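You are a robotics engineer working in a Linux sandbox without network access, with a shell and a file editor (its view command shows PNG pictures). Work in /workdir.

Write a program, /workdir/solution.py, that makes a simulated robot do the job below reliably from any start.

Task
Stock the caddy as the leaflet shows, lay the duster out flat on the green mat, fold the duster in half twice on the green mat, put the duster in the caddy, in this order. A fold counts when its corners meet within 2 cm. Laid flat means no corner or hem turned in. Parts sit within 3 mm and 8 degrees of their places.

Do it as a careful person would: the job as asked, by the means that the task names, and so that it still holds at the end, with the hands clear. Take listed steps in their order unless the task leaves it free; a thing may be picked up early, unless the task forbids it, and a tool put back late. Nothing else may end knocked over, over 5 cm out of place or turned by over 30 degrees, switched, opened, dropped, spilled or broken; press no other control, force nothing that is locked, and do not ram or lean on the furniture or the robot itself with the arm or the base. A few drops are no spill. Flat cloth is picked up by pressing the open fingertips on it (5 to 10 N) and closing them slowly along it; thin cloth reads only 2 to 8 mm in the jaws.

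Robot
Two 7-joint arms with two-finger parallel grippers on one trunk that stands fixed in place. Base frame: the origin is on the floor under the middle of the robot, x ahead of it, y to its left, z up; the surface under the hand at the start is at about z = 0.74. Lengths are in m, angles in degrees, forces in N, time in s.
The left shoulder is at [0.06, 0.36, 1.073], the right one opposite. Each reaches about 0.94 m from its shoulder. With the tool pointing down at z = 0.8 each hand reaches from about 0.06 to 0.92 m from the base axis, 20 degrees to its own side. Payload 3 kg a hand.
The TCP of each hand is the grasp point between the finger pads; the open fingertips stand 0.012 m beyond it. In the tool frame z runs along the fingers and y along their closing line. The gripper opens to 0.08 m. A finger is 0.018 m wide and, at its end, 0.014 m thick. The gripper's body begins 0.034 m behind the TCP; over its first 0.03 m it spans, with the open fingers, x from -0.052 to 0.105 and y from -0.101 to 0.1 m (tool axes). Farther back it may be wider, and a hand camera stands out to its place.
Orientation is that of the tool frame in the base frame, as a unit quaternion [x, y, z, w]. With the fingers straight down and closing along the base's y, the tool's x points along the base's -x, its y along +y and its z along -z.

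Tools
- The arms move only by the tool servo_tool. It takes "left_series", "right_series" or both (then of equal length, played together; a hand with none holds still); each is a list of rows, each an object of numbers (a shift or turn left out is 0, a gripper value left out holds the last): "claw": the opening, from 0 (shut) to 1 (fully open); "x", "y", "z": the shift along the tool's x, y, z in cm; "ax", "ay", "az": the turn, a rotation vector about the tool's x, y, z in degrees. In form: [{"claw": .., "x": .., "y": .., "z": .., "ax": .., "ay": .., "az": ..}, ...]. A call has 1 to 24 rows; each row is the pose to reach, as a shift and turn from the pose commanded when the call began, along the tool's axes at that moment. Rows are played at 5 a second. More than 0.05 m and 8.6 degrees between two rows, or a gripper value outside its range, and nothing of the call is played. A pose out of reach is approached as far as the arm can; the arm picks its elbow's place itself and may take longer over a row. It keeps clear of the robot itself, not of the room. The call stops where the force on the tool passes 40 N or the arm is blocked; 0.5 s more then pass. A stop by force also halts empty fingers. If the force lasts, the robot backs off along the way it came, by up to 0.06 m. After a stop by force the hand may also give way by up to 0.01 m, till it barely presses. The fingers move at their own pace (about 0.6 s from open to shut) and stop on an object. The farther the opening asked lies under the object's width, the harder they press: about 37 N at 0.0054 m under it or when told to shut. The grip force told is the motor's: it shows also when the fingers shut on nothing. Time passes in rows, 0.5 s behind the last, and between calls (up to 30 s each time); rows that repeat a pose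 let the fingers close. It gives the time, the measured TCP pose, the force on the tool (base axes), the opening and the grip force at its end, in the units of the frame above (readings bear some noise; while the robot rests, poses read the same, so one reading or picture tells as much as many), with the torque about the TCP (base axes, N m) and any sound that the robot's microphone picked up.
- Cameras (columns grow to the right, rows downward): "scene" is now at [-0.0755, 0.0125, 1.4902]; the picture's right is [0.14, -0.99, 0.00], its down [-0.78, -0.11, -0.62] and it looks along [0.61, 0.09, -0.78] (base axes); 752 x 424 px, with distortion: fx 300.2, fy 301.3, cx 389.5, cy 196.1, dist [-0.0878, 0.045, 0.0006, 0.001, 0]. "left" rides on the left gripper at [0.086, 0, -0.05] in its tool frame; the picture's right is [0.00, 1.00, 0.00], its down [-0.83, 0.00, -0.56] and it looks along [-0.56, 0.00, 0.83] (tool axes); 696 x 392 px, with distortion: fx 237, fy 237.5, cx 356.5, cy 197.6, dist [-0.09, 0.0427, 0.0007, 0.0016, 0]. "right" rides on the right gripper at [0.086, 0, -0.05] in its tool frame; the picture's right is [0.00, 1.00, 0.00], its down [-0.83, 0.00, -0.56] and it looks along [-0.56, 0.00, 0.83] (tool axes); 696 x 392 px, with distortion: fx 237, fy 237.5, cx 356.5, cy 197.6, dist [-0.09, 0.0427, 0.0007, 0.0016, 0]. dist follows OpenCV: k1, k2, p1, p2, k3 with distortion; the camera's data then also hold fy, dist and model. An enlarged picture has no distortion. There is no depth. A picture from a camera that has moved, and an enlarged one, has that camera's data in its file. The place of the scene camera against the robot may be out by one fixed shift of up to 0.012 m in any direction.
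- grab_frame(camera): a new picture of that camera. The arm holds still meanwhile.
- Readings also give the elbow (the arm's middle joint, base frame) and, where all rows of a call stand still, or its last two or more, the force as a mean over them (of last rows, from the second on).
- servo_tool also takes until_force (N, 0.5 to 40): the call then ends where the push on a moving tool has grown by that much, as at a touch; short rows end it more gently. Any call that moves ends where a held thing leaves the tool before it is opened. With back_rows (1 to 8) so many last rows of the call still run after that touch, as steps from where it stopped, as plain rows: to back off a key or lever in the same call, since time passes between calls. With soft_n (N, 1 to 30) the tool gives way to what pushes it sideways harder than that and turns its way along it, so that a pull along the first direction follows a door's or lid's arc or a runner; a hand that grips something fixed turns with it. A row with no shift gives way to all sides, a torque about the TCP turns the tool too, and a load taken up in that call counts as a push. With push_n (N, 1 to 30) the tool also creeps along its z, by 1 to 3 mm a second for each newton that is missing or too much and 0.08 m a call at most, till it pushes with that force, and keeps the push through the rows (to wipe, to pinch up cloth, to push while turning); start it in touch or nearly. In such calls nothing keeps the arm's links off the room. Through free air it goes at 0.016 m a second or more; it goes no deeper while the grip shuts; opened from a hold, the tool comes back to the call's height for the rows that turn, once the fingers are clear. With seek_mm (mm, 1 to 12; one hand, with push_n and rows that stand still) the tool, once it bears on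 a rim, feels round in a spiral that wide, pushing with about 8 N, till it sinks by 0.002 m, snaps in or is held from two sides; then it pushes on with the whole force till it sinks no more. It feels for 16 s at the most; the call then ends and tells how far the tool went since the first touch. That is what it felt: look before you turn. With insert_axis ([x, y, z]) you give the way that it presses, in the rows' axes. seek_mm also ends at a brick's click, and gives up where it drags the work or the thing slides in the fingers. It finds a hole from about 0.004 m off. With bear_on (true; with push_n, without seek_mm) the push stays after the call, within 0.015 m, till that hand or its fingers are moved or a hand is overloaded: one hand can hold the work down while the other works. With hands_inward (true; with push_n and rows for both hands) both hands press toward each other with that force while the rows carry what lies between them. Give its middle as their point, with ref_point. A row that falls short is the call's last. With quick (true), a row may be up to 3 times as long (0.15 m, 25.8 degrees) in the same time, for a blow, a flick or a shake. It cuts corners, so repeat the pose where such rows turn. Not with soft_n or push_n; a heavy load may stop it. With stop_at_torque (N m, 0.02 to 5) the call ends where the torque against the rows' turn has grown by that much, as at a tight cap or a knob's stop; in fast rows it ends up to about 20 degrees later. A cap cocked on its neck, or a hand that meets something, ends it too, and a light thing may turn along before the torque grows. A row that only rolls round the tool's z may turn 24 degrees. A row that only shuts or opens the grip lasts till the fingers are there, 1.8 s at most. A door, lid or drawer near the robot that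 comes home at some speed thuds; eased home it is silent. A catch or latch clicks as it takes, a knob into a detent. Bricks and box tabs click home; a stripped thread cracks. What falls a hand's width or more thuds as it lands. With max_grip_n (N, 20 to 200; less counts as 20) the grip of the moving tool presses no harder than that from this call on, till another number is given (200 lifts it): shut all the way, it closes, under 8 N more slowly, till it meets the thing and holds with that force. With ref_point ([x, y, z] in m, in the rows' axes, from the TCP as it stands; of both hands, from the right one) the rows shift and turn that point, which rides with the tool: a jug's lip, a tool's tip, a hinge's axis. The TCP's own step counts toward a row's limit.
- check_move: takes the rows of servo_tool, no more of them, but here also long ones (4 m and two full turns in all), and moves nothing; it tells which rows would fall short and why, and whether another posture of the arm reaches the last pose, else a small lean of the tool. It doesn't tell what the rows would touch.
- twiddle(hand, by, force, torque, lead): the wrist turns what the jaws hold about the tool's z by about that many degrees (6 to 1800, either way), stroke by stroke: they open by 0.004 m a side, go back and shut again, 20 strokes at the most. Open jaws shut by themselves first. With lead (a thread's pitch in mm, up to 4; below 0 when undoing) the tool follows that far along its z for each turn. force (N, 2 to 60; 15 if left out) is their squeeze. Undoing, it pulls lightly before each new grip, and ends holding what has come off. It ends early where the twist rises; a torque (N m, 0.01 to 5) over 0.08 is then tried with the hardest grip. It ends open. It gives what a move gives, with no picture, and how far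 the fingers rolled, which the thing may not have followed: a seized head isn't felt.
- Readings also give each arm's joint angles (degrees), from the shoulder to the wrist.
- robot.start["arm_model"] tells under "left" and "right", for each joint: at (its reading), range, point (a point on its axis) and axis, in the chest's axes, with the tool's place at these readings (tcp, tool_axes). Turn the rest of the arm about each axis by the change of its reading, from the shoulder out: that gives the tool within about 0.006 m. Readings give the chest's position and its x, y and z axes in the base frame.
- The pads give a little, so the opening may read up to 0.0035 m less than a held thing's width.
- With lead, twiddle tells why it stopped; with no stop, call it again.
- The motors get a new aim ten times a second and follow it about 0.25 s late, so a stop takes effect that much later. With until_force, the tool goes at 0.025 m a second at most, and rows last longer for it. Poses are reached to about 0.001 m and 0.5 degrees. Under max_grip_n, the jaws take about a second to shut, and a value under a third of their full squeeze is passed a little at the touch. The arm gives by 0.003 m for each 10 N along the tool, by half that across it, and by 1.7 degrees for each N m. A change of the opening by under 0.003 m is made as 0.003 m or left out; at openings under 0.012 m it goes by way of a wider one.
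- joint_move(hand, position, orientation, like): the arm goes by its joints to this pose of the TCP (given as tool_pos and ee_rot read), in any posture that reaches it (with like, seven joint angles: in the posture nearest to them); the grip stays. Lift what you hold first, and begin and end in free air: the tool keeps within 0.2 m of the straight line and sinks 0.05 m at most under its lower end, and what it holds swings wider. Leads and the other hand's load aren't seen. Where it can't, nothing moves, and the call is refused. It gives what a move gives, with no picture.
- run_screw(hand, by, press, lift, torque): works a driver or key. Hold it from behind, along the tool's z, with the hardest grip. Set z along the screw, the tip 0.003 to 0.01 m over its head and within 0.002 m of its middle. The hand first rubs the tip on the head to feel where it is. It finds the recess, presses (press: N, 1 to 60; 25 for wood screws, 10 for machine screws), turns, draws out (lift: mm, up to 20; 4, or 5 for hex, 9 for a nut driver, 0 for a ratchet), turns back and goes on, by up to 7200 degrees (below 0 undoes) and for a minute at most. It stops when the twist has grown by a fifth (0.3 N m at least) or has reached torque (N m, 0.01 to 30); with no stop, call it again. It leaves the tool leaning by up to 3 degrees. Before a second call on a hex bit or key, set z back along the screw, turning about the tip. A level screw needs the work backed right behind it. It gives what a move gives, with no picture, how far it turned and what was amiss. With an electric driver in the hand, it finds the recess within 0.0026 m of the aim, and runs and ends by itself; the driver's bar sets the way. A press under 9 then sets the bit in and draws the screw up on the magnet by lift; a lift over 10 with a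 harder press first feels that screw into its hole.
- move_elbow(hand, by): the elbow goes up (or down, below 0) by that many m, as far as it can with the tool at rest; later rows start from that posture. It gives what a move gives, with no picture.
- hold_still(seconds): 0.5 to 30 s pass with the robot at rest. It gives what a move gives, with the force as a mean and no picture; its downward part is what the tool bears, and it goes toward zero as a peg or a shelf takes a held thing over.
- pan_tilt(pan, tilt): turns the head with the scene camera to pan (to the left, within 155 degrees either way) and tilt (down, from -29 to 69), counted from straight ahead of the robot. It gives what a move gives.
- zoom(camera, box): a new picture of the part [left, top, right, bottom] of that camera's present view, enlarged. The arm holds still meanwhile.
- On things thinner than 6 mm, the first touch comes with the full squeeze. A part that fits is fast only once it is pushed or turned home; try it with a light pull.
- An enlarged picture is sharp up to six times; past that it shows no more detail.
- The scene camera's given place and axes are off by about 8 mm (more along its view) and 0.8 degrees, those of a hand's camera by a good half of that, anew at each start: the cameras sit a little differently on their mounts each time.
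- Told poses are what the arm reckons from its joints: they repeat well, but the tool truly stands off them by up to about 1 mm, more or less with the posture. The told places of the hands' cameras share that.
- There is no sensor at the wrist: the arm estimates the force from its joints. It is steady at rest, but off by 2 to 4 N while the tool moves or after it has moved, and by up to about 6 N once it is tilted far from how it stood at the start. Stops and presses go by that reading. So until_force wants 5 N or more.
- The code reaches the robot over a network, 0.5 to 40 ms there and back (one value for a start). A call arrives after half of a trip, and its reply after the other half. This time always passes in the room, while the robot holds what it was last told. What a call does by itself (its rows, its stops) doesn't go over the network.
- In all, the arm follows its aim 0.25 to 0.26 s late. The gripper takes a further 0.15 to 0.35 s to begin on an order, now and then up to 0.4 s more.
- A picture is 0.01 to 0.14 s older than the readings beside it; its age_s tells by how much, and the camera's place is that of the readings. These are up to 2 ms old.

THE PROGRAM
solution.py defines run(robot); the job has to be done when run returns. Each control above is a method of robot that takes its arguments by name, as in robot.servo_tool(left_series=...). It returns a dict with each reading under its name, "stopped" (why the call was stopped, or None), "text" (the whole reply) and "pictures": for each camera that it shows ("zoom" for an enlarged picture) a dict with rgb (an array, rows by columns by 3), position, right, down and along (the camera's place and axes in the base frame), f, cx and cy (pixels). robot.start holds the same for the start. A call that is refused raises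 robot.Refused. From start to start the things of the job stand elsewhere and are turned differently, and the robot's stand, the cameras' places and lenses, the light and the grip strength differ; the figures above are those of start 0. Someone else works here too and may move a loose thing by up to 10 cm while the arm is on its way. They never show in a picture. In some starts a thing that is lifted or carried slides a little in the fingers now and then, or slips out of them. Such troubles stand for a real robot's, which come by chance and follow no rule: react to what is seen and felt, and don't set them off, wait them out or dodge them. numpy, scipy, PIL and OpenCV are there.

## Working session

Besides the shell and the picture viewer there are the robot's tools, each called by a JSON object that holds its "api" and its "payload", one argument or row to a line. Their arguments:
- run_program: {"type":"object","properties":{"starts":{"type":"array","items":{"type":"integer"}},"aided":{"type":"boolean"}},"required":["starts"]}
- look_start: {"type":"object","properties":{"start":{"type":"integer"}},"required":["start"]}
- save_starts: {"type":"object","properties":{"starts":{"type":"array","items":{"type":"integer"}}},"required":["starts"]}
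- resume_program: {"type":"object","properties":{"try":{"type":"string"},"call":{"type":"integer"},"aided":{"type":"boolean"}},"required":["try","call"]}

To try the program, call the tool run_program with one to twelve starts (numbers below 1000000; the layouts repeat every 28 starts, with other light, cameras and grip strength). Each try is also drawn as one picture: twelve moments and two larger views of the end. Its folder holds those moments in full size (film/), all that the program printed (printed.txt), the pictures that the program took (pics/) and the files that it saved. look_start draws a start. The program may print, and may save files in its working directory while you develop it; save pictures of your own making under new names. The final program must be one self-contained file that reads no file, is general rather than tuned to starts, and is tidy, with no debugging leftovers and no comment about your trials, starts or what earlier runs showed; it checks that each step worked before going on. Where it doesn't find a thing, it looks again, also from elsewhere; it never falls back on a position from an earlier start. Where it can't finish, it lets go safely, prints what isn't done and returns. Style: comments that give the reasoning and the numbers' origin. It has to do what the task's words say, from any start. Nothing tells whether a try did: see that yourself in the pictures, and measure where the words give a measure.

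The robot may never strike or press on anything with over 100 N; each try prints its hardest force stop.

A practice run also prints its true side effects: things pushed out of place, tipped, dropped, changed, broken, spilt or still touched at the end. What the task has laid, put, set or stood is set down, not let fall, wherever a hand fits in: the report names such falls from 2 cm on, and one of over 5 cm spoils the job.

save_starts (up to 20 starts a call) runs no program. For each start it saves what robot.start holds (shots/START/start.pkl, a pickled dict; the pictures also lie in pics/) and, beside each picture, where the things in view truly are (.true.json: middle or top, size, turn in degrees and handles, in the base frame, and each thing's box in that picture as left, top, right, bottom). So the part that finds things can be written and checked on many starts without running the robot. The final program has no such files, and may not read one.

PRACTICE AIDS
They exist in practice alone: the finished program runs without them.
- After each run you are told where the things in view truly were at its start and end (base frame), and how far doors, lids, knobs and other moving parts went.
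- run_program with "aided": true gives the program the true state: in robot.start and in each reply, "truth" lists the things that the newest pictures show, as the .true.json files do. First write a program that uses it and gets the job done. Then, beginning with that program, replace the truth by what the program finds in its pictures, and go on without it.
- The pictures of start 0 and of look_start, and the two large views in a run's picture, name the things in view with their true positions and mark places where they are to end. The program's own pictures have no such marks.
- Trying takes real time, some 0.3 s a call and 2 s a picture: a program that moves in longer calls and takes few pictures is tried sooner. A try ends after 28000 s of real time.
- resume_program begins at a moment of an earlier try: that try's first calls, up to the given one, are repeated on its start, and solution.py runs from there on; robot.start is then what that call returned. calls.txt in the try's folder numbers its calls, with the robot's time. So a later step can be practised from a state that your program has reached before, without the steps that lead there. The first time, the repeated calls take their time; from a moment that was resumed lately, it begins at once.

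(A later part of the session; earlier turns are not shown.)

```bash
cd /workdir; sed -n 180,232p src/65_duster.py; cat src/60_outline.py
```

```text
        costs, picks = self.rate(options)
        i = np.argmin(costs + penalties + 100 * (costs > self.LIMIT))
        return costs[i], places[i], picks[i]

    # Pinching and letting go.

    def has_cloth(self, hand):
        """One layer reads 1.5 mm, and empty jaws read nil."""
        return 0.0006 < self.rig.opening(hand) < 0.02

    def pinch(self, hand, grip, low):
        """Press the open fingertips on the cloth, or on a heap of it, and close them slowly."""
        rig = self.rig
        touched = rig.glide({hand: [low]}, 0.02, ease=1, until_force=8)
        p, R = rig.pose(hand)
        p = p - (0.0025 if touched else SKIM - PRESS) * UP
        slide = at(grip.point - landing(grip)[0], 0)
        shares = [(0, 0)] * 3 + [(k / 3, 0) for k in (1, 2, 3) if grip.layers] + [(1, min(k, 5) / 5) for k in range(1, 9)]
        rig.play({hand: [(p + slid * slide, R, (1 - shut) * grip.opening) for slid, shut in shares]})
        rig.set_opening([hand], 0, 3)
        return self.has_cloth(hand)

    def take(self, grips, hands):
        """Bring the hands over their grips and pinch the duster. If it has been moved, they stay empty."""
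        rig, low = self.rig, {}
        for grip, (hand, path, _) in zip(grips, hands):
            tilt = landing(grip)[1]
            rise = (grip.opening / 2 + 0.014) * math.sin(math.radians(tilt))
            if (np.abs(path[0][0][:2]) > MAT_HALF + 0.01).any():
                rise -= MAT_TOP
            low[hand] = path[0][0] + rise * UP, spin(-tilt, at(leftward(grip.inward), 0)) @ path[0][1]
        # Each hand comes in by itself, well apart from the other; the last stretch they go together.
        middle = np.mean([p for p, _ in low.values()], 0)
        for grip, (hand, _, posture) in list(zip(grips, hands)) * 2:
            goal = at(low[hand][0] + (0.04 * unit(low[hand][0] - middle) if len(grips) == 2 else 0), HOVER), low[hand][1]
            if not rig.reached(hand, goal, 0.03):
                rig.travel(hand, goal, posture, opening=grip.opening, alone=len(grips) == 1)
                if len(grips) == 2:
                    rig.straighten(hand, 0.3)
        rig.glide({hand: [(p + 0.065 * UP, R)] for hand, (p, R) in low.items()}, 0.15)
        if not all(rig.reached(hand, (p + 0.065 * UP, R)) for hand, (p, R) in low.items()):
            self.misses += 2
            return False
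        rig.glide({hand: [(p + 0.015 * UP, R)] for hand, (p, R) in low.items()}, 0.1, ease=1)
        if all(self.pinch(hand, grip, low[hand]) for hand, grip in zip(low, grips)) and all(map(self.has_cloth, low)):
            self.misses = 0
            return True
        self.misses += 1
        self.let_go(low)
        return False

    def let_go(self, hands, stroke=(), opening=0.04):
        """Open, make the stroke (a list of shifts) as far as there is room for it, and rise."""


# ------------------------------------------------------------------------ seeing the duster

def on_table(points, margin=0.0):
    xy = np.asarray(points)[..., :2]
    return ((xy > TABLE[0] + margin) & (xy < TABLE[1] - margin)).all(-1)


def orange(view, points, caddy):
    """Which of the points show the duster's colour, and which show at all.

    The limit lies halfway between the duster and the mat or table. Wood is nearer to it in hue, so
    the test is stricter on the caddy's walls and on the benches."""
    shades, seen = view.colours(points, view.shades)
    red, green, blue = np.moveaxis(shades, -1, 0)
    wood = ~on_table(points) | caddy.walls(points, 0.012)
    return seen & (red - green > np.where(wood, 0.47, 0.22)) & (green - blue > np.where(wood, 0.3, 0.08)), seen


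# A pointed place of the outline, the way from it into the cloth, and the chance that it is a corner.
Tip = namedtuple("Tip", "point inward chance")


class Shape:
    """The duster as seen from above: its outline, counter-clockwise and with a point every
    millimetre, and the tightest box round it."""

    def __init__(self, outline, whole, view):
        ring = outline if cv2.contourArea(outline.astype(np.float32), True) > 0 else outline[::-1]
        ring = ndimage.gaussian_filter1d(ring, 0.8, axis=0, mode="wrap")
        marks = np.cumsum(np.linalg.norm(ring - np.roll(ring, 1, 0), axis=1))
        self.outline = np.stack([np.interp(np.arange(0, marks[-1], 0.001), marks, ring[:, i], period=marks[-1]) for i in (0, 1)], 1)
        self.whole, self.view = whole, view
        points = self.outline.astype(np.float32) * 1000
        moments = cv2.moments(points)
        self.area = moments["m00"] / 1e6
        self.middle = np.array([moments["m10"], moments["m01"]]) / moments["m00"] / 1000
        box = cv2.boxPoints(cv2.minAreaRect(points)).astype(float) / 1000
        self.box = np.array(sorted(box, key=lambda corner: heading(corner - box.mean(0))))
        self.corners = self.frame()
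        self.sides = sides(self.corners)
        self.middles = self.corners + self.sides / 2
        self.lengths = np.linalg.norm(self.sides, axis=1)
        self.shortfalls = np.array([length(corner - self.nearest(corner)) for corner in self.corners])

    def nearest(self, point):
        return self.outline[np.argmin(np.linalg.norm(self.outline - point, axis=1))]

    def point(self, index):
        return self.outline[index % len(self.outline)]

    def bends(self, reach):
        """By how much the outline turns left at each point, over `reach` mm either way."""
        a, b = self.outline - np.roll(self.outline, reach, 0), np.roll(self.outline, -reach, 0) - self.outline
        return np.degrees(np.arctan2(a[:, 0] * b[:, 1] - a[:, 1] * b[:, 0], (a * b).sum(1)))

    def signs(self, index, held):
        """What speaks for a corner of the duster at this point of the outline."""
        point = self.point(index)
        trailing = lately_held = 0.0
        if held is not None:
            chord = held[-1] - held[0]
            share = np.clip((self.outline - held[0]) @ chord / (chord @ chord + 1e-9), 0, 1)
            depths = np.linalg.norm(self.outline - held[0] - share[:, None] * chord, axis=1)
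            trailing = math.exp((depths[index] - depths.max()) / 0.025)
            lately_held = math.exp(-np.linalg.norm(held - point, axis=1).min() / 0.04)
        far = np.clip((np.linalg.norm(self.outline - point, axis=1).max() - 0.28) / 0.05, 0, 1)
        square = math.exp(-sum(((self.bends(reach)[index] - 88) / 30) ** 2 for reach in (8, 25)) / 2)
        return np.array([1, trailing, lately_held, far, square])

    def tips(self, held):
        bends, tips = self.bends(12), []
        for index in np.flatnonzero((bends > 35) & (bends == ndimage.maximum_filter1d(bends, 25, mode="wrap"))):
            inward = leftward(unit(self.point(index + 22) - self.point(index - 22)))
            tips.append(Tip(self.point(index), inward, 1 / (1 + math.exp(-self.signs(index, held) @ [-2.2, 3.2, 3.0, 1.5, 1.5]))))
        return tips

    def frame(self):
        """Where the straight lines along the four sides meet: the corners as they would lie if none
        of them curled."""
        normals, offsets = [], []
        for corner, side in zip(self.box, sides(self.box)):
            along, inward = (self.outline - corner) @ unit(side), (self.outline - corner) @ leftward(unit(side))
            middle = (np.abs(along / length(side) - 0.5) < 0.33) & (inward < 0.04)
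            slope, start = np.polyfit(along[middle], inward[middle], 1) if middle.sum() > 20 else (0, 0)
            normals.append(leftward(unit(side)) - slope * unit(side))
            offsets.append(normals[-1] @ corner + start)
        return np.array([np.linalg.lstsq([normals[i - 1], normals[i]], [offsets[i - 1], offsets[i]], rcond=None)[0] for i in range(4)])

    def facing(self, direction):
        """The number of the side that faces this way."""
        return int(np.argmax(self.sides @ leftward(direction) / self.lengths))


def sides(corners):
    """From each corner to the next."""
    return np.roll(corners, -1, 0) - corners


def shape_in(view, caddy, middle, half, step):
    """The largest orange patch within `half` of this place, if it is large enough to be the duster."""
    grid = level_grid(middle, half, MAT_TOP + 0.002, step)
    mask, seen = orange(view, grid, caddy)
    patch = next(blobs(ndimage.binary_opening(mask, iterations=2)), None)
    if patch is None or patch.sum() * step ** 2 < 0.004:
        return None
    patch = ndimage.binary_dilation(patch, iterations=3, mask=mask)   # gives the corners their tips back
    outline = max(cv2.findContours(patch.astype(np.uint8), cv2.RETR_EXTERNAL, cv2.CHAIN_APPROX_NONE)[0], key=len)[:, 0]
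    whole = not (patch & ~ndimage.binary_erosion(seen, iterations=2)).any()
    return Shape(grid[outline[:, 1], outline[:, 0], :2], whole, view)


def find_duster(rig, caddy, expected):
    """Look straight down on the duster: where it is expected, and else all over the table."""
    places = [expected, [0.12, 0], [0.3, 0], [0, 0.3], [0, -0.15], [0.2, 0.3]]
    for _ in range(9):
        if not places:
            break
        view = look_from(rig, HANDS, at(places.pop(0), 0), 0.42, opening=FULL_OPENING)
        shape = shape_in(view, caddy, [0.12, 0.1], [0.36, 0.5], 0.003)
        if shape and shape.whole:
            low, high = shape.outline.min(0) - 0.02, shape.outline.max(0) + 0.02
            enlarged = rig.zoom(view, [at(point + 0.02 * unit(point - shape.middle), 0) for point in shape.outline[::5]])
            return shape_in(enlarged, caddy, (low + high) / 2, (high - low) / 2, 0.001) or shape
        if shape:
            places.insert(0, shape.middle)
    raise Unfinished("the duster can't be found")
```

```bash
cd /workdir; cat src/30_arm.py
```

```text
# -------------------------------------------------------------------------------------- arms

def hand_points(opening):
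    """Points on the outside of the gripper in the tool frame, close enough to meet a thin tube.

    The body is 0.064 thick; only its plug and the camera stand out to the told limits."""
    body = itertools.product(np.linspace(-0.032, 0.032, 6), np.linspace(-0.101, 0.101, 17), [-0.034])
    shoulders = itertools.product([-0.032, 0.032], np.linspace(-0.101, 0.101, 5), [-0.1])
    plug = itertools.product([-0.052], [-0.03, 0.0, 0.03], [-0.045, -0.1])
    camera = itertools.product([0.05, 0.065, 0.08, 0.093, 0.105], [-0.024, -0.008, 0.008, 0.024], [-0.034])
    profile = [(0, TIP), (0.007, TIP), (0.014, TIP), (0.014, -0.004), (0.021, -0.015), (0.028, -0.025)]
    fingers = [(x, s * (opening / 2 + y), z) for x in (-0.009, 0, 0.009) for s in (-1, 1) for y, z in profile]
    return np.array([*body, *shoulders, *plug, *camera, (0.112, 0, -0.07), *fingers])


class Arm:
    """Kinematics of one arm from robot.start["arm_model"], for many postures at once."""

    # Balls that fill the hand and the wrist: x, y, z in the tool frame, and the radius.
    HAND_BALLS = np.array([[0, 0, -0.012, 0.026], [0.086, 0, -0.055, 0.028], [-0.035, 0, -0.075, 0.02]]
                          + [[0, y, -0.066, 0.036] for y in (-0.07, -0.035, 0, 0.035, 0.07)]
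                          + [[0, 0, -0.13, 0.05], [0, 0, -0.185, 0.055], [0, 0, -0.24, 0.055]])
    RADII = np.r_[HAND_BALLS[:, 3], 0.075, 0.07, 0.065, 0.065, 0.08, 0.07, 0.07, 0.08]

    def __init__(self, model, origin, axes):
        self.zero = np.radians(model["at"])
        self.low, self.high = np.radians(model["range"]).T
        self.points = np.array(model["point"]) @ axes.T + origin
        self.axes = np.array([unit(axes @ a) for a in model["axis"]])
        self.tcp = axes @ model["tcp"] + origin
        self.tool = Rotation.from_matrix(axes @ np.transpose(model["tool_axes"])).as_matrix()
        self.shoulder = self.points[0]

    def forward(self, q):
        """TCP, tool axes, and the point and axis of each joint."""
        turn, shift = np.tile(np.eye(3), (len(q), 1, 1)), np.zeros((len(q), 3))
        points, axes = np.zeros((2, len(q), 7, 3))
        for i in range(7):
            points[:, i], axes[:, i] = turn @ self.points[i] + shift, turn @ self.axes[i]
            cross, by = np.cross(np.eye(3), self.axes[i]), (q[:, i] - self.zero[i])[:, None, None]
            turn = turn @ (np.eye(3) + np.sin(by) * cross + (1 - np.cos(by)) * (cross @ cross))
            shift = points[:, i] - turn @ self.points[i]
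        return turn @ self.tcp + shift, turn @ self.tool, points, axes

    def guess(self, p, R):
        """The elbow-up posture, swung towards p and rolled towards R."""
        q = np.tile(np.radians([0.0, 15, 0, 125, 0, 40, 0]), (len(p), 1))
        tcp, tool, _, axes = (a[0] for a in self.forward(q[:1]))
        out = p - self.shoulder
        swing = wrap(np.degrees(np.arctan2(out[:, 1], out[:, 0])) - heading(tcp - self.shoulder))
        roll = np.degrees(np.arctan2(R[:, 1, 1], R[:, 0, 1])) - heading(tool[:, 1]) - swing
        middle = np.degrees(self.low[6] + self.high[6]) / 2
        q[:, 0] = np.radians(swing * np.sign(axes[0, 2]))
        q[:, 6] = np.radians(middle + wrap(roll * np.sign(axes[6, 2]) - middle))
        return q

    def solve(self, p, R, q, steps=12):
        """Postures near q that bring the tool to p and R, and by how much they miss.

        Damped least squares; the spare freedom keeps the elbow upright, as the robot does."""
        for _ in range(steps):
            q = np.clip(q, self.low, self.high)
            tcp, tool, points, axes = self.forward(q)
            miss = np.c_[p - tcp, 0.3 * Rotation.from_matrix(R @ tool.transpose(0, 2, 1)).as_rotvec()]
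            J = np.concatenate([np.cross(axes, tcp[:, None] - points), 0.3 * axes], 2).transpose(0, 2, 1)
            wish = -0.3 * q * [0, 0, 1, 0, 0, 0, 0]
            step = np.linalg.solve(J @ J.transpose(0, 2, 1) + 3e-4 * np.eye(6), miss[..., None] - J @ wish[..., None])
            step = (J.transpose(0, 2, 1) @ step)[..., 0] + wish
            q = q + step / np.maximum(1, np.abs(step).max(1) / 0.4)[:, None]
        return np.clip(q, self.low, self.high), np.linalg.norm(miss, axis=1)

    def strain(self, q):
        """0 in the free range; 1 for each joint at its limit or for an elbow all but straight."""
        low = np.where(np.arange(7) == 3, np.radians(30), self.low)
        room = np.degrees(np.minimum(q - low, self.high - q)) / [15, 15, 15, 9, 15, 15, 20]
        return (np.maximum(0, 1 - room) ** 2).sum(-1)

    def balls(self, q):
        """Centres of the balls that fill the arm, from the fingers up to the shoulder."""
        tcp, tool, points, _ = self.forward(q)
        shoulder, upper, elbow, wrist = points[:, 0], points[:, 2], points[:, 3], points[:, 5]
        links = [wrist + (elbow - wrist) * f for f in (0, 0.25, 0.5, 0.75, 1)]
        links += [shoulder + (upper - shoulder) * f for f in (0.8, 0.4, 0)]
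        return np.concatenate([tcp[:, None] + self.HAND_BALLS[:, :3] @ tool.transpose(0, 2, 1), np.stack(links, 1)], 1)


def arms_apart(balls, others):
    """The gap between two arms for each pair of postures."""
    gaps = np.linalg.norm(balls[:, :, None] - others[:, None], axis=-1) - Arm.RADII[:, None] - Arm.RADII
    return gaps.min((1, 2))


def other(hand):
    return HANDS[hand == "left"]


class Rig:
    """The robot as seen from the table: readings, pictures, planning and moves."""

    def __init__(self, robot):
        self.robot, self.last = robot, robot.start
        self.mounts = {hand: np.zeros(6) for hand in HANDS}   # each camera's shift and turn off its told place
        self.greys = {camera: np.full(3, 140.0) for camera in HANDS + ("scene",)}
        self.loads = {hand: np.zeros((0, 3)) for hand in HANDS}   # points of what a hand holds, in its frame
        self.solids = {}
        self.set_frame(np.array([0, 0, TABLE_HEIGHT]), np.eye(3))

    def set_frame(self, origin, axes):
        self.origin, self.axes = origin, axes
        start = self.robot.start
        chest = axes.T @ (start["chest position"] - origin), axes.T @ np.transpose(start["chest axes"])
        self.arms = {hand: Arm(start["arm_model"][hand], *chest) for hand in HANDS}

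    def shift_frame(self, shift, turn):
        self.set_frame(self.origin + self.axes @ shift, self.axes @ spin(turn))

    def call(self, name, **arguments):
        try:
            reply = getattr(self.robot, name)(**arguments)
        except self.robot.Refused as refusal:
            return {"stopped": "refused: %s" % refusal}
        if "left_tool_pos" in reply:
            self.last = reply
        return reply

    # Readings and pictures.

    def pose(self, hand):
        return (self.axes.T @ (self.last[hand + "_tool_pos"] - self.origin),
                self.axes.T @ Rotation.from_quat(self.last[hand + "_ee_rot"]).as_matrix())

    def joints(self, hand):
        return np.radians(self.last[hand + "_joint angles"])[None]

    def opening(self, hand):
        return self.last[hand + "_width"]

    def force(self, hand):
        return self.axes.T @ self.last[hand + "_ft_force"]

    def view(self, camera, picture):
        position = self.axes.T @ (picture["position"] - self.origin)
        axes = self.axes.T @ np.stack([picture[k] for k in ("right", "down", "along")], 1)
        if camera in HANDS:
            mount = self.mounts[camera]
            position, axes = position + axes @ mount[:3], axes @ Rotation.from_rotvec(mount[3:]).as_matrix()
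        return View(camera, picture, position, axes, self.greys[camera], self.opening(camera) if camera in HANDS else 0)

    def look(self, camera):
        return self.view(camera, self.call("grab_frame", camera=camera)["pictures"][camera])

    def zoom(self, view, points):
        """An enlargement of the part of `view` that holds these points."""
        uv = view.pixels(np.reshape(points, (-1, 3)))[0]
        size = np.array(view.rgb.shape[1::-1])
        low = np.clip(uv.min(0), 0, size - 20)
        box = np.r_[low, np.clip(uv.max(0), low + 20, size)]
        return self.view(view.camera, self.call("zoom", camera=view.camera, box=box.tolist())["pictures"]["zoom"])

    # Planning.

    def clearance(self, hand, q, opening, ignore=()):
        """For each posture, the smallest gap between this arm and the things in the room."""
        arm = self.arms[hand]
        tcp, tool = arm.forward(q)[:2]
        points = tcp[:, None] + np.r_[hand_points(opening), self.loads[hand]] @ tool.transpose(0, 2, 1)
        balls = arm.balls(q)[:, 8:-3]
        gap = np.full(len(q), 0.1)
        for name, solid in self.solids.items():
            if name not in ignore:
                gap = np.minimum(gap, (solid.distance(balls) - arm.RADII[8:-3]).min(1))
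                near = solid.distance(tcp) < 0.2
                gap[near] = np.minimum(gap[near], solid.distance(points[near]).min(1))
        return gap

    def weigh(self, hand, paths, opening=FULL_OPENING, ignore=(), start=None):
        """Cost and postures of each path (a list of poses); a cost over 10 rules a path out.

        The cost rises to 5.5 as joints near their limits, and to 10 as a gap shrinks from 25 mm to nil."""
        arm = self.arms[hand]
        P, R = (np.array([[pose[i] for pose in path] for path in paths]) for i in (0, 1))
        q = arm.guess(P[:, 0], R[:, 0]) if start is None else np.repeat(start, len(P), 0)
        postures, cost = [], np.zeros(len(P))
        for k in range(P.shape[1]):
            q, miss = arm.solve(P[:, k], R[:, k], q, 12 if k else 25)
            tight = np.maximum(0, 1 - self.clearance(hand, q, opening, ignore) / 0.025)
            cost = np.maximum(cost, 5.5 * np.tanh(1.3 * arm.strain(q)) + 3000 * np.maximum(0, miss - 0.001) + 10 * tight ** 2)
            postures.append(q)
        return cost, np.stack(postures, 1)

    def effort(self, hand, q):
        """A small cost for how far the joints have to go to these postures."""
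        return 0.2 * np.abs(q - self.joints(hand)).max(-1)

    # Moves.

    def play(self, tracks, **options):
        """Send rows of (position, axes, opening or None) for one hand or both; None unless stopped."""
        for first in range(0, max(map(len, tracks.values())), ROWS):
            series = {}
            for hand, track in tracks.items():
                p0, R0 = self.pose(hand)
                if length(track[first][0] - p0) > 0.049 or angle_between(track[first][1], R0) > 8.4:
                    return "the %s arm has fallen short" % hand
                series[hand + "_series"] = rows = []
                for p, R, opening in track[first:first + ROWS]:
                    step = np.r_[100 * R0.T @ (p - p0), Rotation.from_matrix(R0.T @ R).as_rotvec(degrees=True)]
                    rows.append(dict(zip(("x", "y", "z", "ax", "ay", "az"), step.tolist())))
                    if opening is not None:
                        rows[-1]["claw"] = float(np.clip(opening / FULL_OPENING, 0, 1))
            stopped = self.call("servo_tool", **series, **options)["stopped"]
            if stopped:
                return stopped
        return None

    def glide(self, paths, speed=0.2, opening=None, ease=2, rest=0, **options):
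        """Go through the poses of each hand's path in step, gathering speed over `ease` rows."""
        paths = {hand: [self.pose(hand)] + list(path) for hand, path in paths.items()}
        spans = np.max([[max(length(b[0] - a[0]) / min(speed / 5, ROW_SHIFT), angle_between(a[1], b[1]) / ROW_TURN, 1e-3)
                         for a, b in zip(path, path[1:])] for path in paths.values()], 0)
        marks = np.r_[0, np.cumsum(spans)]
        count = math.ceil(marks[-1]) + 2 * (ease - 1)
        pace = np.minimum(ease, np.minimum(np.arange(1, count + 1), np.arange(count, 0, -1)))
        times = np.minimum(np.cumsum(pace) / pace.sum(), 1) * marks[-1]
        times = np.r_[times, [marks[-1]] * rest]
        tracks = {}
        for hand, path in paths.items():
            positions = np.stack([np.interp(times, marks, [p[i] for p, _ in path]) for i in range(3)], 1)
            axes = Slerp(marks, Rotation.from_matrix([R for _, R in path]))(times).as_matrix()
            tracks[hand] = [(p, R, opening) for p, R in zip(positions, axes)]
        return self.play(tracks, **options)

    def route(self, hand, goal, posture, floor=0.0, opening=FULL_OPENING):
        """Poses that lead to the goal over everything in the way, and their smallest gap.

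        The hand rises, crosses as the joints would (which keeps the wrist's roll in range and the
        hand off its own shoulder) and comes down. The lowest crossing with room to spare is taken;
        if there is none, as along the wall, the hand is drawn in towards its shoulder on the way."""
        arm, (p, R), best = self.arms[hand], self.pose(hand), None
        others = self.arms[other(hand)].balls(self.joints(other(hand)))
        for pull, height in itertools.product((0, 0.08, 0.16), floor + np.array([0, 0.03, 0.06, 0.1, 0.14, 0.19, 0.24, 0.3, 0.36])):
            ends = np.array([at(p, max(p[2], height)), at(goal[0], max(goal[0][2], height))])
            q = arm.solve(ends, np.array([R, goal[1]]), np.r_[self.joints(hand), posture[None]])[0]
            share = np.linspace(0, 1, 13)[:, None]
            q = q[0] + (q[1] - q[0]) * share
            tcp, tool = arm.forward(q)[:2]
            tcp += pull * np.minimum(1, 4 * np.minimum(share, 1 - share)) * unit(arm.shoulder - ends.mean(0))
            tcp[:, 2] = ends[0, 2] + (ends[1, 2] - ends[0, 2]) * share[:, 0]
            q, miss = arm.solve(tcp, tool, q, 6)
            gaps = np.minimum(self.clearance(hand, q, opening), arms_apart(arm.balls(q), others))
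            gap = (gaps - 3 * miss).min()
            if best is None or gap > best[1] + 0.003:
                best = list(zip(tcp, tool)) + [goal], gap
            if gap > 0.025:
                break
        return best

    def travel(self, hand, goal, posture=None, floor=0.0, opening=None, speed=0.22, alone=True):
        """Bring the tool to the goal through free air. The other arm makes way: at once if this one
        is to work alone, and else if it has to."""
        if posture is None:
            posture = self.weigh(hand, [[goal]])[1][0, 0]
        for attempt in range(3):
            span = max(self.opening(hand), opening or 0)
            path, gap = self.route(hand, goal, posture, floor, span)
            if (alone or gap < 0.015 or attempt) and not self.parked(other(hand)) and not len(self.loads[other(hand)]):
                self.park(other(hand))
                path = self.route(hand, goal, posture, floor, span)[0]
            if "left the tool" in (self.glide({hand: path}, speed, opening) or ""):
                return False
            if self.reached(hand, goal):
                return True
        return False

    def reached(self, hand, goal, within=0.005):
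        p, R = self.pose(hand)
        return length(p - goal[0]) < within and angle_between(R, goal[1]) < 3

    def parking(self, hand):
        """A pose out to the arm's own side, higher than the leaflets, the tallest things about, and
        far enough out for the upper arm to lean forward: upright, the shoulder's joints may swap roles."""
        swing = heading(self.axes[0]) + (60 if hand == "left" else -60)
        return at(self.arms[hand].shoulder[:2] + 0.62 * way(swing), 0.32), downward(swing + 180)

    def parked(self, hand):
        return length(self.pose(hand)[0] - self.parking(hand)[0]) < 0.03

    def park(self, hand):
        goal = self.parking(hand)
        for attempt in range(3):
            if self.parked(hand):
                break
            if attempt:
                # The robot stalls an arm that is too near the other one, till the hands part.
                (p, R), (q, S) = self.pose(hand), self.pose(other(hand))
                away = at(0.04 * unit((p - q)[:2]), 0.02)
                self.glide({hand: [(p + away, R)], other(hand): [(q + away * [-1, -1, 1], S)]}, 0.1)
            posture = self.weigh(hand, [[goal]])[1][0, 0]
            self.glide({hand: self.route(hand, goal, posture, opening=self.opening(hand))[0]}, 0.22)
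            self.straighten(hand, 0.6)

    def straighten(self, hand, within):
        """Set the elbow upright again, as the plans have it, if it has wandered and there is room."""
        q = self.joints(hand)
        upright = self.weigh(hand, [[self.pose(hand)]])[1][0]
        between = q + (upright - q) * np.linspace(0, 1, 9)[:, None]
        if np.abs(upright - q).max() > within and self.clearance(hand, between, self.opening(hand)).min() > 0.04:
            self.call("joint_move", hand=hand, position=self.last[hand + "_tool_pos"], orientation=self.last[hand + "_ee_rot"],
                      like=np.degrees(upright[0]).tolist())

    def set_opening(self, hands, opening, rows=4):
        """The fingers begin up to 0.75 s late, so the pose is repeated till they are there."""
        rows = [{"claw": float(opening / FULL_OPENING)}] * rows
        return self.call("servo_tool", **{hand + "_series": rows for hand in hands})["stopped"]


def vantage(target, distance, side, lean):
    """The tool's pose from which its camera has the target in the middle of its free field.

    That field runs from the picture's top (-6 degrees off the tool's z) to the fingers (50)."""
    R = downward(side, lean)
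    sight = R @ [-math.sin(math.radians(22)), 0, math.cos(math.radians(22))]
    return np.asarray(target) - distance * sight - R @ CAMERA, R


def look_from(rig, hands, target, distance, sides=range(0, 360, 15), leans=(22, 10, 0), opening=None):
    """Look at the target from the first of the leans that comes easily to one of these hands."""
    options = []
    for hand in hands:
        poses = [vantage(target, distance, side, lean) for lean in leans for side in sides]
        cost, q = rig.weigh(hand, [[pose] for pose in poses])
        cost += rig.effort(hand, q[:, 0]) + 0.8 * np.repeat(np.arange(len(leans)), len(sides))
        i = np.argmin(cost)
        options.append((cost[i], hand, poses[i], q[i, 0]))
    _, hand, pose, posture = min(options, key=lambda option: option[0])
    rig.park(other(hand))
    rig.travel(hand, pose, posture, opening=opening)
    return rig.look(hand)
```

```bash
cd /workdir; for f in dev/dbg.py dev/k0.py dev/kc.py dev/k9.py dev/k12.py dev/t20.py dev/t30.py; do echo "#### $f"; cat $f; done
```

```text
#### dev/dbg.py

# ======================================================================= development only
import pickle, time
np.set_printoptions(precision=4, suppress=True, linewidth=200)
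LOG = open("log.txt", "w", buffering=1)
T0 = time.time()
def log(*a): print(*a, file=LOG)
_call = Rig.call
def call(self, name, **k):
    r = _call(self, name, **k)
    self.n = getattr(self, "n", 0) + 1
    if r.get("truth"): self.truth = r["truth"]
    if r.get("stopped") or "short" in r.get("text", ""):
        log("   call", self.n, name, "|", " ".join(l for l in r.get("text", r["stopped"]).split("\n") if not l.startswith(("left_", "right_", "t:", "chest", "head", "left joints", "right joints", "stops so")))[:150], [(h, (self.pose(h)[0] * 1000).round().tolist(), self.force(h).round().tolist()) for h in HANDS if h + "_series" in k])
    return r
Rig.call = call
VIEWS = []
_view = Rig.view
def view(self, camera, picture):
    v = _view(self, camera, picture)
    VIEWS.append(dict(camera=camera, picture=picture, origin=self.origin.copy(), axes=self.axes.copy(), mounts=dict(self.mounts), grey=self.greys[camera],
                      truth=getattr(self, "truth", None), last={k: x for k, x in self.last.items() if k not in ("pictures", "truth", "text")}, tag=getattr(self, "tag", "")))
    return v
Rig.view = view
def dump(): pickle.dump(VIEWS, open("views.pkl", "wb"))
def thing(rig, n):
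    for t in getattr(rig, "truth", None) or []:
        if t["name"] == n: return t
def T(rig, p): return (np.array(p) - rig.origin) @ rig.axes
def corners(rig): return T(rig, thing(rig, "duster")["own_corners"])
def gaps(rig, tag):
    t = thing(rig, "duster")
    if t is None: return log(tag, "no truth")
    K = corners(rig); log(tag, "open", t["lies_open"], "top %.3f" % (t["top_z"] - .74), (K * 1000).round().astype(int).tolist(), "gaps", [int(1000 * length(K[i] - K[j])) for i in range(4) for j in range(i)])
def state(rig, h, tag=""):
    L = rig.last; log(tag, "t", L["t"], "real %.0f" % (time.time() - T0), h, rig.pose(h)[0], "F", rig.force(h).round(1), "w", L[h + "_width"], "g", L[h + "_grip_force"], "q", L[h + "_joint angles"])
def resumed(robot, start):
    s0 = pickle.load(open("/workdir/shots/%d/start.pkl" % (start % 28), "rb"))
    if "arm_model" not in robot.start:
        r = robot.hold_still(seconds=0.5)
        class Wrap:
            def __getattr__(s, n): return getattr(robot, n)
        w = Wrap(); w.start = dict(r, arm_model=s0["arm_model"], pictures=s0["pictures"]); return w
    return robot
#### dev/k0.py
# cloth-only development: the caddy is not stocked, but the planner treats it as stocked
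SHOTS = []
def tile(im, tag):
    s = min(300 / im.shape[1], 300 / im.shape[0]); im = cv2.resize(im, None, fx=s, fy=s, interpolation=cv2.INTER_AREA)
    cv2.putText(im, tag, (3, 14), 0, .45, (0, 0, 0), 3); cv2.putText(im, tag, (3, 14), 0, .45, (0, 255, 255), 1); SHOTS.append(im)
    cv2.imwrite("t%02d.jpg" % len(SHOTS), im); return im
def marks(im, P, col, r=2, text=None):
    for k, p in enumerate(P):
        u = (int((0.25 - (p[1] - CEN[1]) ) * 600), int((0.25 - (p[0] - CEN[0])) * 600)); cv2.circle(im, u, r, col, -1 if r < 4 else 1)
        if text: cv2.putText(im, str(k), (u[0] + 4, u[1] - 3), 0, .4, col, 1)
CEN = [0.06, 0.0]
_shape_in = shape_in
LAST = {}
def shape_in(view, *a):
    LAST["view"] = view; return _shape_in(view, *a)
_look = Duster.look
def look(self, expected):
    rig = self.rig; rig.tag = "top"; s = _look(self, expected); rig.tag = ""; VIEWS[-1]["held"] = self.held
    CEN[:] = [0.05, 0.0] if s.middle[1] < 0.2 and s.middle[0] < 0.2 else s.middle
    rgb, seen = LAST["view"].colours(level_grid(CEN, 0.25, 0.004, 1 / 600)); im = np.ascontiguousarray((rgb * seen[..., None]).astype(np.uint8)[::-1, ::-1, ::-1])
    t = thing(rig, "duster"); LAST["K"] = corners(rig) if t else None
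    if t: marks(im, corners(rig), (255, 0, 0), 2, True)
    log("%6.1f" % rig.last["t"], "call", rig.n, "LOOK area %.3f" % (s.area / SIDE ** 2), "mid", (s.middle * 1000).round(), "sides", (s.lengths * 1000).round(), "short", (s.shortfalls * 1000).round(), "real %.0f" % (time.time() - T0))
    gaps(rig, "        truth")
    LAST["im"] = tile(im, "%d c%d a%.2f o%s" % (len(SHOTS) + 1, rig.n, s.area / SIDE ** 2, t and t["lies_open"])); return s
Duster.look = look
_take = Duster.take
def take(self, grips, hands):
    for g, (h, _, _) in zip(grips, hands): marks(LAST["im"], [g.point], (0, 0, 255) if h == "right" else (0, 255, 0), 5)
    cv2.imwrite("t%02d.jpg" % len(SHOTS), LAST["im"])
    r = _take(self, grips, hands); rig = self.rig
    log("%6.1f" % rig.last["t"], "call", rig.n, "take", r, [(h, (g.point * 1000).round().tolist(), "slide" if g.layers else "tip", round(rig.opening(h) * 1000, 1)) for g, (h, _, _) in zip(grips, hands)]); return r
Duster.take = take
_pl = Duster.plan_lay
def pl(self, grips, outcome, span):
    t = time.process_time(); r = _pl(self, grips, outcome, span)
    if r[0] < 1e9 or len(grips) == 2: log("        plan", len(grips), "span %.3f->%.3f" % (length(grips[0].point - grips[-1].point), span), "KITE" if outcome is KITE else "TRI" if outcome is TRIANGLE else "SQUARE", "cost %.1f" % r[0], r[1] and (r[1][0], r[1][2].round(3).tolist(), round(float(r[1][3]), 1)), "cpu %.1f" % (time.process_time() - t))
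    return r
Duster.plan_lay = pl
_pf = Duster.fold
def pf(self, choices, *a):
    costs = self.rate([[stations(grip, steps) for grip, steps in moves] for moves, _, _ in choices])[0]
    log("        plan fold", [(c[1].round(1).tolist(), round(float(k), 1), round(float(c[2]), 1)) for c, k in zip(choices, costs)]); return _pf(self, choices, *a)
Duster.fold = pf
_lg = Duster.let_go
def lg(self, strokes, *a):
    log("        let go", "span %.3f" % length(self.rig.pose("left")[0] - self.rig.pose("right")[0]) if len(strokes) == 2 else "", [(h, round(self.rig.opening(h) * 1000, 1), (self.rig.pose(h)[0] * 1000).round().tolist()) for h in strokes]); return _lg(self, strokes, *a)
Duster.let_go = lg
_pinch = Duster.pinch
def pinch(self, hand, grip, low):
    r = _pinch(self, hand, grip, low); rig = self.rig
    log("        pinch", hand, r, "w %.1f z %.1f" % (1000 * rig.opening(hand), 1000 * rig.pose(hand)[0][2]), "F", rig.force(hand).round(), "open %.0f" % (1000 * grip.opening)); return r
Duster.pinch = pinch
def cloth_setup(robot):
    rig = Rig(robot); find_table(rig)
    hand = min(HANDS, key=lambda h: length(rig.arms[h].shoulder[:2] - [0.05, 0.33])); rig.park(other(hand))
    views = calibrate(rig, hand, True); log("fine", rig.origin, heading(rig.axes[:, 0]), rig.mounts[hand])
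    s = Stocking(rig, hand); s.seated = list(PARTS); s.set_caddy(caddy_in(views) or Caddy([0.01, 0.306], 0)); v = look_from(rig, [hand], [0.15, 0.3, 0], 0.42); lf = leaflet_in(views + [v]); log("leaflet", lf and lf.centre); rig.solids["leaflet"] = lf or rig.solids["leaflet"]
    rig.solids["unseen"] = block([0.15, 0.47], [0.2, 0.56], 0.1)
    rig.park(hand); calibrate(rig, other(hand), False); log("second", rig.mounts[other(hand)])
    pickle.dump(dict(origin=rig.origin, axes=rig.axes, mounts=rig.mounts, greys=rig.greys, caddy=(s.caddy.middle, s.caddy.turn), leaflet=vars(rig.solids['leaflet']), hand=hand, start={k: v for k, v in robot.start.items() if k != "pictures"}), open("setup.pkl", "wb"))
    return rig, s
def cloth_resume(robot, run):
    d = pickle.load(open("/workdir/runs/%s/setup.pkl" % run, "rb")); r = robot.hold_still(seconds=0.5)
    class Wrap:
        def __getattr__(s, n): return getattr(robot, n)
    w = Wrap(); w.start = dict(r, arm_model=d["start"]["arm_model"]); rig = Rig(w); rig.n = 1
    rig.set_frame(d["origin"], d["axes"]); rig.mounts, rig.greys = d["mounts"], d["greys"]; keep_out(rig)
    s = Stocking(rig, d["hand"]); s.seated = list(PARTS); s.set_caddy(Caddy(*d["caddy"])); rig.solids["unseen"] = block([0.15, 0.47], [0.2, 0.56], 0.1)
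    rig.solids["leaflet"] = Solid(**d["leaflet"]); pickle.dump(d, open("setup.pkl", "wb"))
    return rig, s

_c3 = Rig.call
def c3(self, name, **k):
    r = _c3(self, name, **k)
    if "meet the other arm" in r.get("text", ""): log("        model gap %.3f" % arms_apart(*(self.arms[h].balls(self.joints(h)) for h in HANDS))[0], [((self.pose(h)[0] * 1000).round().tolist(), self.last[h + "_joint angles"]) for h in HANDS])
    return r
Rig.call = c3
_tips = Shape.tips
def tips(self, held):
    out = _tips(self, held); K = LAST.get("K")
    if K is not None: log("        tips", [((t.point * 1000).round().astype(int).tolist(), round(float(t.chance), 2), "c%d:%d" % (np.argmin(np.linalg.norm(K[:, :2] - t.point, axis=1)), 1000 * np.linalg.norm(K[:, :2] - t.point, axis=1).min())) for t in sorted(out, key=lambda t: -t.chance)[:5]])
    return out
Shape.tips = tips
#### dev/kc.py
CL = []
def closeup(rig, hand, tag, wide=0.05):
    v = rig.look(hand); p, R = rig.pose(hand)
    z = rig.zoom(v, [p + R @ [x, y, h] for x in (-0.03, 0.03) for y in (-wide, wide) for h in (-0.012, 0.016)])
    im = np.ascontiguousarray(z.rgb.astype(np.uint8)[:, :, ::-1]); im = cv2.resize(im, (400, 260), interpolation=cv2.INTER_AREA)
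    cv2.putText(im, tag, (3, 14), 0, .45, (0, 0, 0), 3); cv2.putText(im, tag, (3, 14), 0, .45, (0, 255, 255), 1); CL.append(im); cv2.imwrite("c%02d.jpg" % len(CL), im)
def both(rig, tag, hands=HANDS):
    for h in hands: closeup(rig, h, h[0] + " " + tag + " w%.1f z%.1f" % (1000 * rig.opening(h), 1000 * rig.pose(h)[0][2]))
    gaps(rig, "   " + tag + " " + str([(rig.pose(h)[0] * 1000).round().astype(int).tolist() for h in hands]))
#### dev/k9.py
import os
def variant():
    for i in range(1000):
        try: os.mkdir("/workdir/ctr/%d" % i); return i
        except FileExistsError: pass
def noted(name):
    f = getattr(Duster, name)
    def g(self, *a):
        log("        " + name, *a); return f(self, *a)
    setattr(Duster, name, g)
for name in ("smooth", "crimp", "draw_onto_mat"): noted(name)
_reach = Duster.reach
def reach_(self, *a):
    r = _reach(self, *a)
    if r is None: log("        no reach")
    return r
Duster.reach = reach_
_tk = Duster.take
def tk(self, grips, hands):
    r = _tk(self, grips, hands)
    if r and grips[0].layers > 1:
        for h, _, _ in hands: closeup(self.rig, h, "%d %s w%.1f" % (len(SHOTS), h, 1000 * self.rig.opening(h)), 0.05)
        gaps(self.rig, "        pinched")
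    return r
Duster.take = tk
def run(robot):
    try:
        lines = open("/workdir/dev/variants.txt").read().strip().split("\n"); V = variant() % len(lines); log("VARIANT", V, lines[V]); TUNE.update(eval("dict(%s)" % lines[V]))
        rig, s = cloth_setup(robot); d = Duster(rig, s); d.look([0.28, -0.02])
        d.lay_flat()
        log("FLAT", rig.n)
        for n, f in enumerate((d.fold_first, d.fold_second)):
            for _ in range(3):
                if len(d.creases) == n: f()
            if len(d.creases) == n: raise Unfinished("no fold")
            log("FOLD%d" % (n + 1), rig.n, d.creases[-1])
        d.stow(); log("STOWED", rig.n)
    except Unfinished as e: log("UNFINISHED", e); print(e)
    finally: dump(); log("real %.0f" % (time.time() - T0))
#### dev/k12.py
import os
def variant():
    for i in range(1000):
        try: os.mkdir("/workdir/ctr/%d" % i); return i
        except FileExistsError: pass
def side_view(rig, hand, tag):
    v = rig.look("scene"); p = np.mean([rig.pose(h)[0] for h in hand], 0)
    z = rig.zoom(v, [at(p, 0) + [x, y, h] for x in (-0.1, 0.1) for y in (-0.15, 0.15) for h in (0, p[2] + 0.02)])
    im = np.ascontiguousarray(z.rgb.astype(np.uint8)[:, :, ::-1]); im = cv2.resize(im, (400, 260), interpolation=cv2.INTER_AREA)
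    cv2.putText(im, tag, (3, 14), 0, .45, (0, 0, 0), 3); cv2.putText(im, tag, (3, 14), 0, .45, (0, 255, 255), 1); CL.append(im); cv2.imwrite("c%02d.jpg" % len(CL), im)
def run(robot):
    try:
        V = variant(); line = open("/workdir/dev/variants.txt").read().split("\n")[V]; log("VARIANT", V, line); print("variant", V)
        rig, s = cloth_resume(robot, line.split("|")[0]); d = Duster(rig, s); d.look([0, 0.0])
        L = open("/workdir/runs/%s/log.txt" % line.split("|")[0]).read(); import re
        CR = [np.array([float(x) for x in m.split()]) for m in re.findall(r"FOLD\d \d+ \[(.*?)\]", L)]
        exec(line.split("|")[1])
    except Unfinished as e: log("UNFINISHED", e); print(e)
    finally: dump(); log("real %.0f" % (time.time() - T0))

def reach(d, pts, side, opening=0.002):
    """one hand through these (xy, z) with the camera towards side; goes to the first"""
    costs, picks = d.rate([[[station(xy, z, side - 90) for xy, z in pts]]], ["tray"]); (h, path, q), = picks[0]
    d.rig.travel(h, (at(path[0][0], max(0.06, path[0][0][2])), path[0][1]), q, opening=opening); return h, path
def shot(d, h, tag, wide=0.05): closeup(d.rig, h, tag, wide); gaps(d.rig, "      " + tag)
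def press(d, k, back, tests):
    rig = d.rig; K = corners(rig)[k][:2]; out = unit(K - d.shape.middle); p = K - back * out
    h, path = reach(d, [(p - 0.02 * out, 0.06), (p - 0.02 * out, SKIM), (p, SKIM)], heading(out))
    rig.glide({h: path}, 0.05); R = path[0][1]
    for depth, secs in tests:
        rig.glide({h: [(at(p, SKIM - 0.002 - depth), R)]}, 0.02); r = rig.call("hold_still", seconds=secs); log("   F", rig.force(h).round(1)); 
        rig.glide({h: [(at(p, 0.05), R)]}, 0.05); shot(d, h, "pressed %.3f %ds" % (depth, secs)); rig.glide({h: [(at(p, SKIM), R)]}, 0.05)
    rig.glide({h: [(at(p, 0.1), R)]}, 0.05)
def crimp(d, k, back, opening, closes, z=PRESS):
    """outer finger's inner face `back` inside the true place of the corner"""
    rig = d.rig; K = corners(rig)[k][:2]; c = d.shape.corners[np.argmin(np.linalg.norm(d.shape.corners - K, axis=1))]; out = unit(c - d.shape.middle); p = c - (back + 0.003 + opening / 2) * out
    h, path = reach(d, [(p - 0.025 * out, 0.05), (p - 0.025 * out, SKIM), (p, SKIM)], heading(out) + 90, opening); R = path[0][1]
    for close in closes:
        rig.glide({h: path}, 0.05); rig.glide({h: [(at(p, z), R)]}, 0.02); q = at(p, z)
        rig.play({h: [(q, R, opening - close)] * 6}); shot(d, h, "closed %.1f" % (1000 * rig.opening(h)))
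        rig.play({h: [(q, R, opening)] * 6})
        rig.glide({h: [(at(p, 0.04), R)]}, 0.05); shot(d, h, "after %.3f" % close)
    rig.glide({h: [(at(p, 0.1), R)]}, 0.1)

def stack(d, tag):
    K = corners(d.rig) * 1000; K = K[np.argsort(K[:, 2])]; D = K[:, None] - K
    msg = "%s gap %d (%d) %s" % (tag, np.linalg.norm(D, axis=2).max(), np.linalg.norm(D[..., :2], axis=2).max(), [(K[i] - at(K[0], 0)).round().astype(int).tolist() for i in range(4)]); log("RESULT", msg); print(msg)
def two(d, CR, stow=True, **k):
    TUNE.update(k); d.creases = CR[:1]; _lg = d.let_go
    def lg(hands, *a):
        h = list(hands)[0]; closeup(d.rig, h, "held", 0.06); side_view(d.rig, [h], "held"); _lg(hands, *a)
    d.let_go = lg; d.fold_second(); stack(d, "fold2")
    if stow: d.stow(); stack(d, "stow")
#### dev/t20.py
exec(open('/workdir/dev/t21.py').read().split("if __name__")[0])
LEAF={0:(.278,-2),2:(.236,-5),8:(.222,-3),7:(.264,-1),14:(.266,0),15:(.28,-3),23:(.262,-1),4:(.276,-1),22:(.236,-3),19:(.23,4),1:(.238,3),3:(.248,0)}
def poly(P):
    P=np.array(P,float); return Shape(np.concatenate([np.linspace(P[i-1],P[i],int(length(P[i]-P[i-1])*1000),endpoint=False) for i in range(len(P))]),True,None)
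def setup2(n):
    F,rig,s=setup(n); x,t=LEAF[n]; axes=spin(t)@spin(20,[0,1,0])
    rig.solids['leaflet']=Solid([x,0.29,0]+axes@[0.03,0,0.142],[0.03,0.24,0.145],axes); return F,rig,s
S.closeup=lambda *a: None; S.gaps=lambda *a: None
for n in map(int,sys.argv[1:]):
    F,rig,s=setup2(n); d=Duster(rig,s)
    d.look=lambda e: None; d.unmoved=lambda *a: True; d.has_cloth=lambda h: True
    _c=d.plan_lay; LAST=[None]; rig.n=0; os.chdir('/tmp')
    if hasattr(S,'LAST'): S.LAST.update(im=np.zeros((300,300,3),np.uint8),K=np.random.rand(4,3))
    def ch(g,o,sp):
        t=time.time(); r=_c(g,o,sp); LAST[0]=r[1] or LAST[0]
        print('   plan',o.hang,'cost %.1f'%r[0],r[1] and (r[1][0],r[1][2].round(3).tolist(),round(float(r[1][3]),1)),[(h,(path[0][0][:2]*1000).round().tolist(),round(heading(path[0][1][:,0])),(path[-1][0][:2]*1000).round().tolist()) for h,path,q in r[2] or []],'%.1fs'%(time.time()-t)); return r
    d.plan_lay=ch; print(n)
    _f=d.fold
    def pf(choices,*a):
        costs = d.rate([[stations(grip, steps) for grip, steps in moves] for moves, _, _ in choices])[0]
        print("   fold", [(c[1].round(1).tolist(), round(float(k), 1), round(float(c[2]), 1)) for c, k in zip(choices, costs)]); return _f(choices,*a)
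    d.fold=pf
    def put(P): P=np.array(P)@np.array([way(LAST[0][0]),way(LAST[0][0]+90)])+LAST[0][1]; d.shape=poly(P)
    def half():
        C=d.shape.corners; f=-d.creases[-1]; d.shape=poly(C+np.maximum(0,(d.shape.middle-C)@f)[:,None]*f-(SIDE/4*f if len(d.creases)==1 else 0))
    try:
        SQ=np.array(SQUARE.outline)[[0,1,3,2]]
        d.shape=poly([[.2,-.02],[.25,-.1],[.38,-.08],[.33,.04]]); d.spread()
        put([(0.023, 0), (-0.1,0.03),(-0.25, 0.07), (-0.325, 0), (-0.26, -0.06)]); d.spread()
        put([(0,-.175),(0,.175),(-.175,0)]); d.spread()
        put(SQ); _re=d.reach; d.reach=lambda *a:(lambda r:(print('   reach',r,end=''),r)[1])(_re(*a)); [d.crimp(k) for k in range(4)]; keep=d.shape; d.shape=poly((keep.corners-keep.middle)*0.95+keep.middle+[0.03,0.02]); d.smooth(); d.draw_onto_mat(); d.shape=keep; print('  sq',d.flaws()); d.fold_first()
        half(); d.fold_second(); half(); _r=d.rate; d.rate=lambda *a:(lambda r:(print('   stow',r[0].round(1)),r)[1])(_r(*a)); d.stow(); print('  t',F.t,F.short[:5])
    except (Unfinished,IndexError) as e: print(repr(e),F.short[-6:],rig.pose("right")[0],rig.pose("left")[0])
#### dev/t30.py
exec(open('/workdir/dev/t21.py').read().split("if __name__")[0])
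import glob,re
F,rig,s=setup(0)
names=['tip','cam','plug','b0','b1','b2','b3','b4','w13','w18','w24','wrist','f25','f50','f75','elbow','u8','u4','sh']
seen=set()
for f in sorted(glob.glob('/workdir/runs/0[5-9]*/log.txt')):
    for l in open(f):
        if m:=re.search(r'model gap (\S+) (.*)',l):
            A=eval(m[2]); B=[rig.arms[h].balls(np.radians([a[1]]))[0] for h,a in zip(HANDS,A)]
            G=np.linalg.norm(B[0][:,None]-B[1],axis=-1)-Arm.RADII[:,None]-Arm.RADII
            key=(f,round(float(m[1]),2))
            if key in seen: continue
            seen.add(key); o=np.dstack(np.unravel_index(np.argsort(G.ravel())[:5],G.shape))[0]
            print(f[14:25],[(names[i],names[j],int(1000*G[i,j])) for i,j in o], int(length(np.array(A[0][0])-A[1][0])))
```

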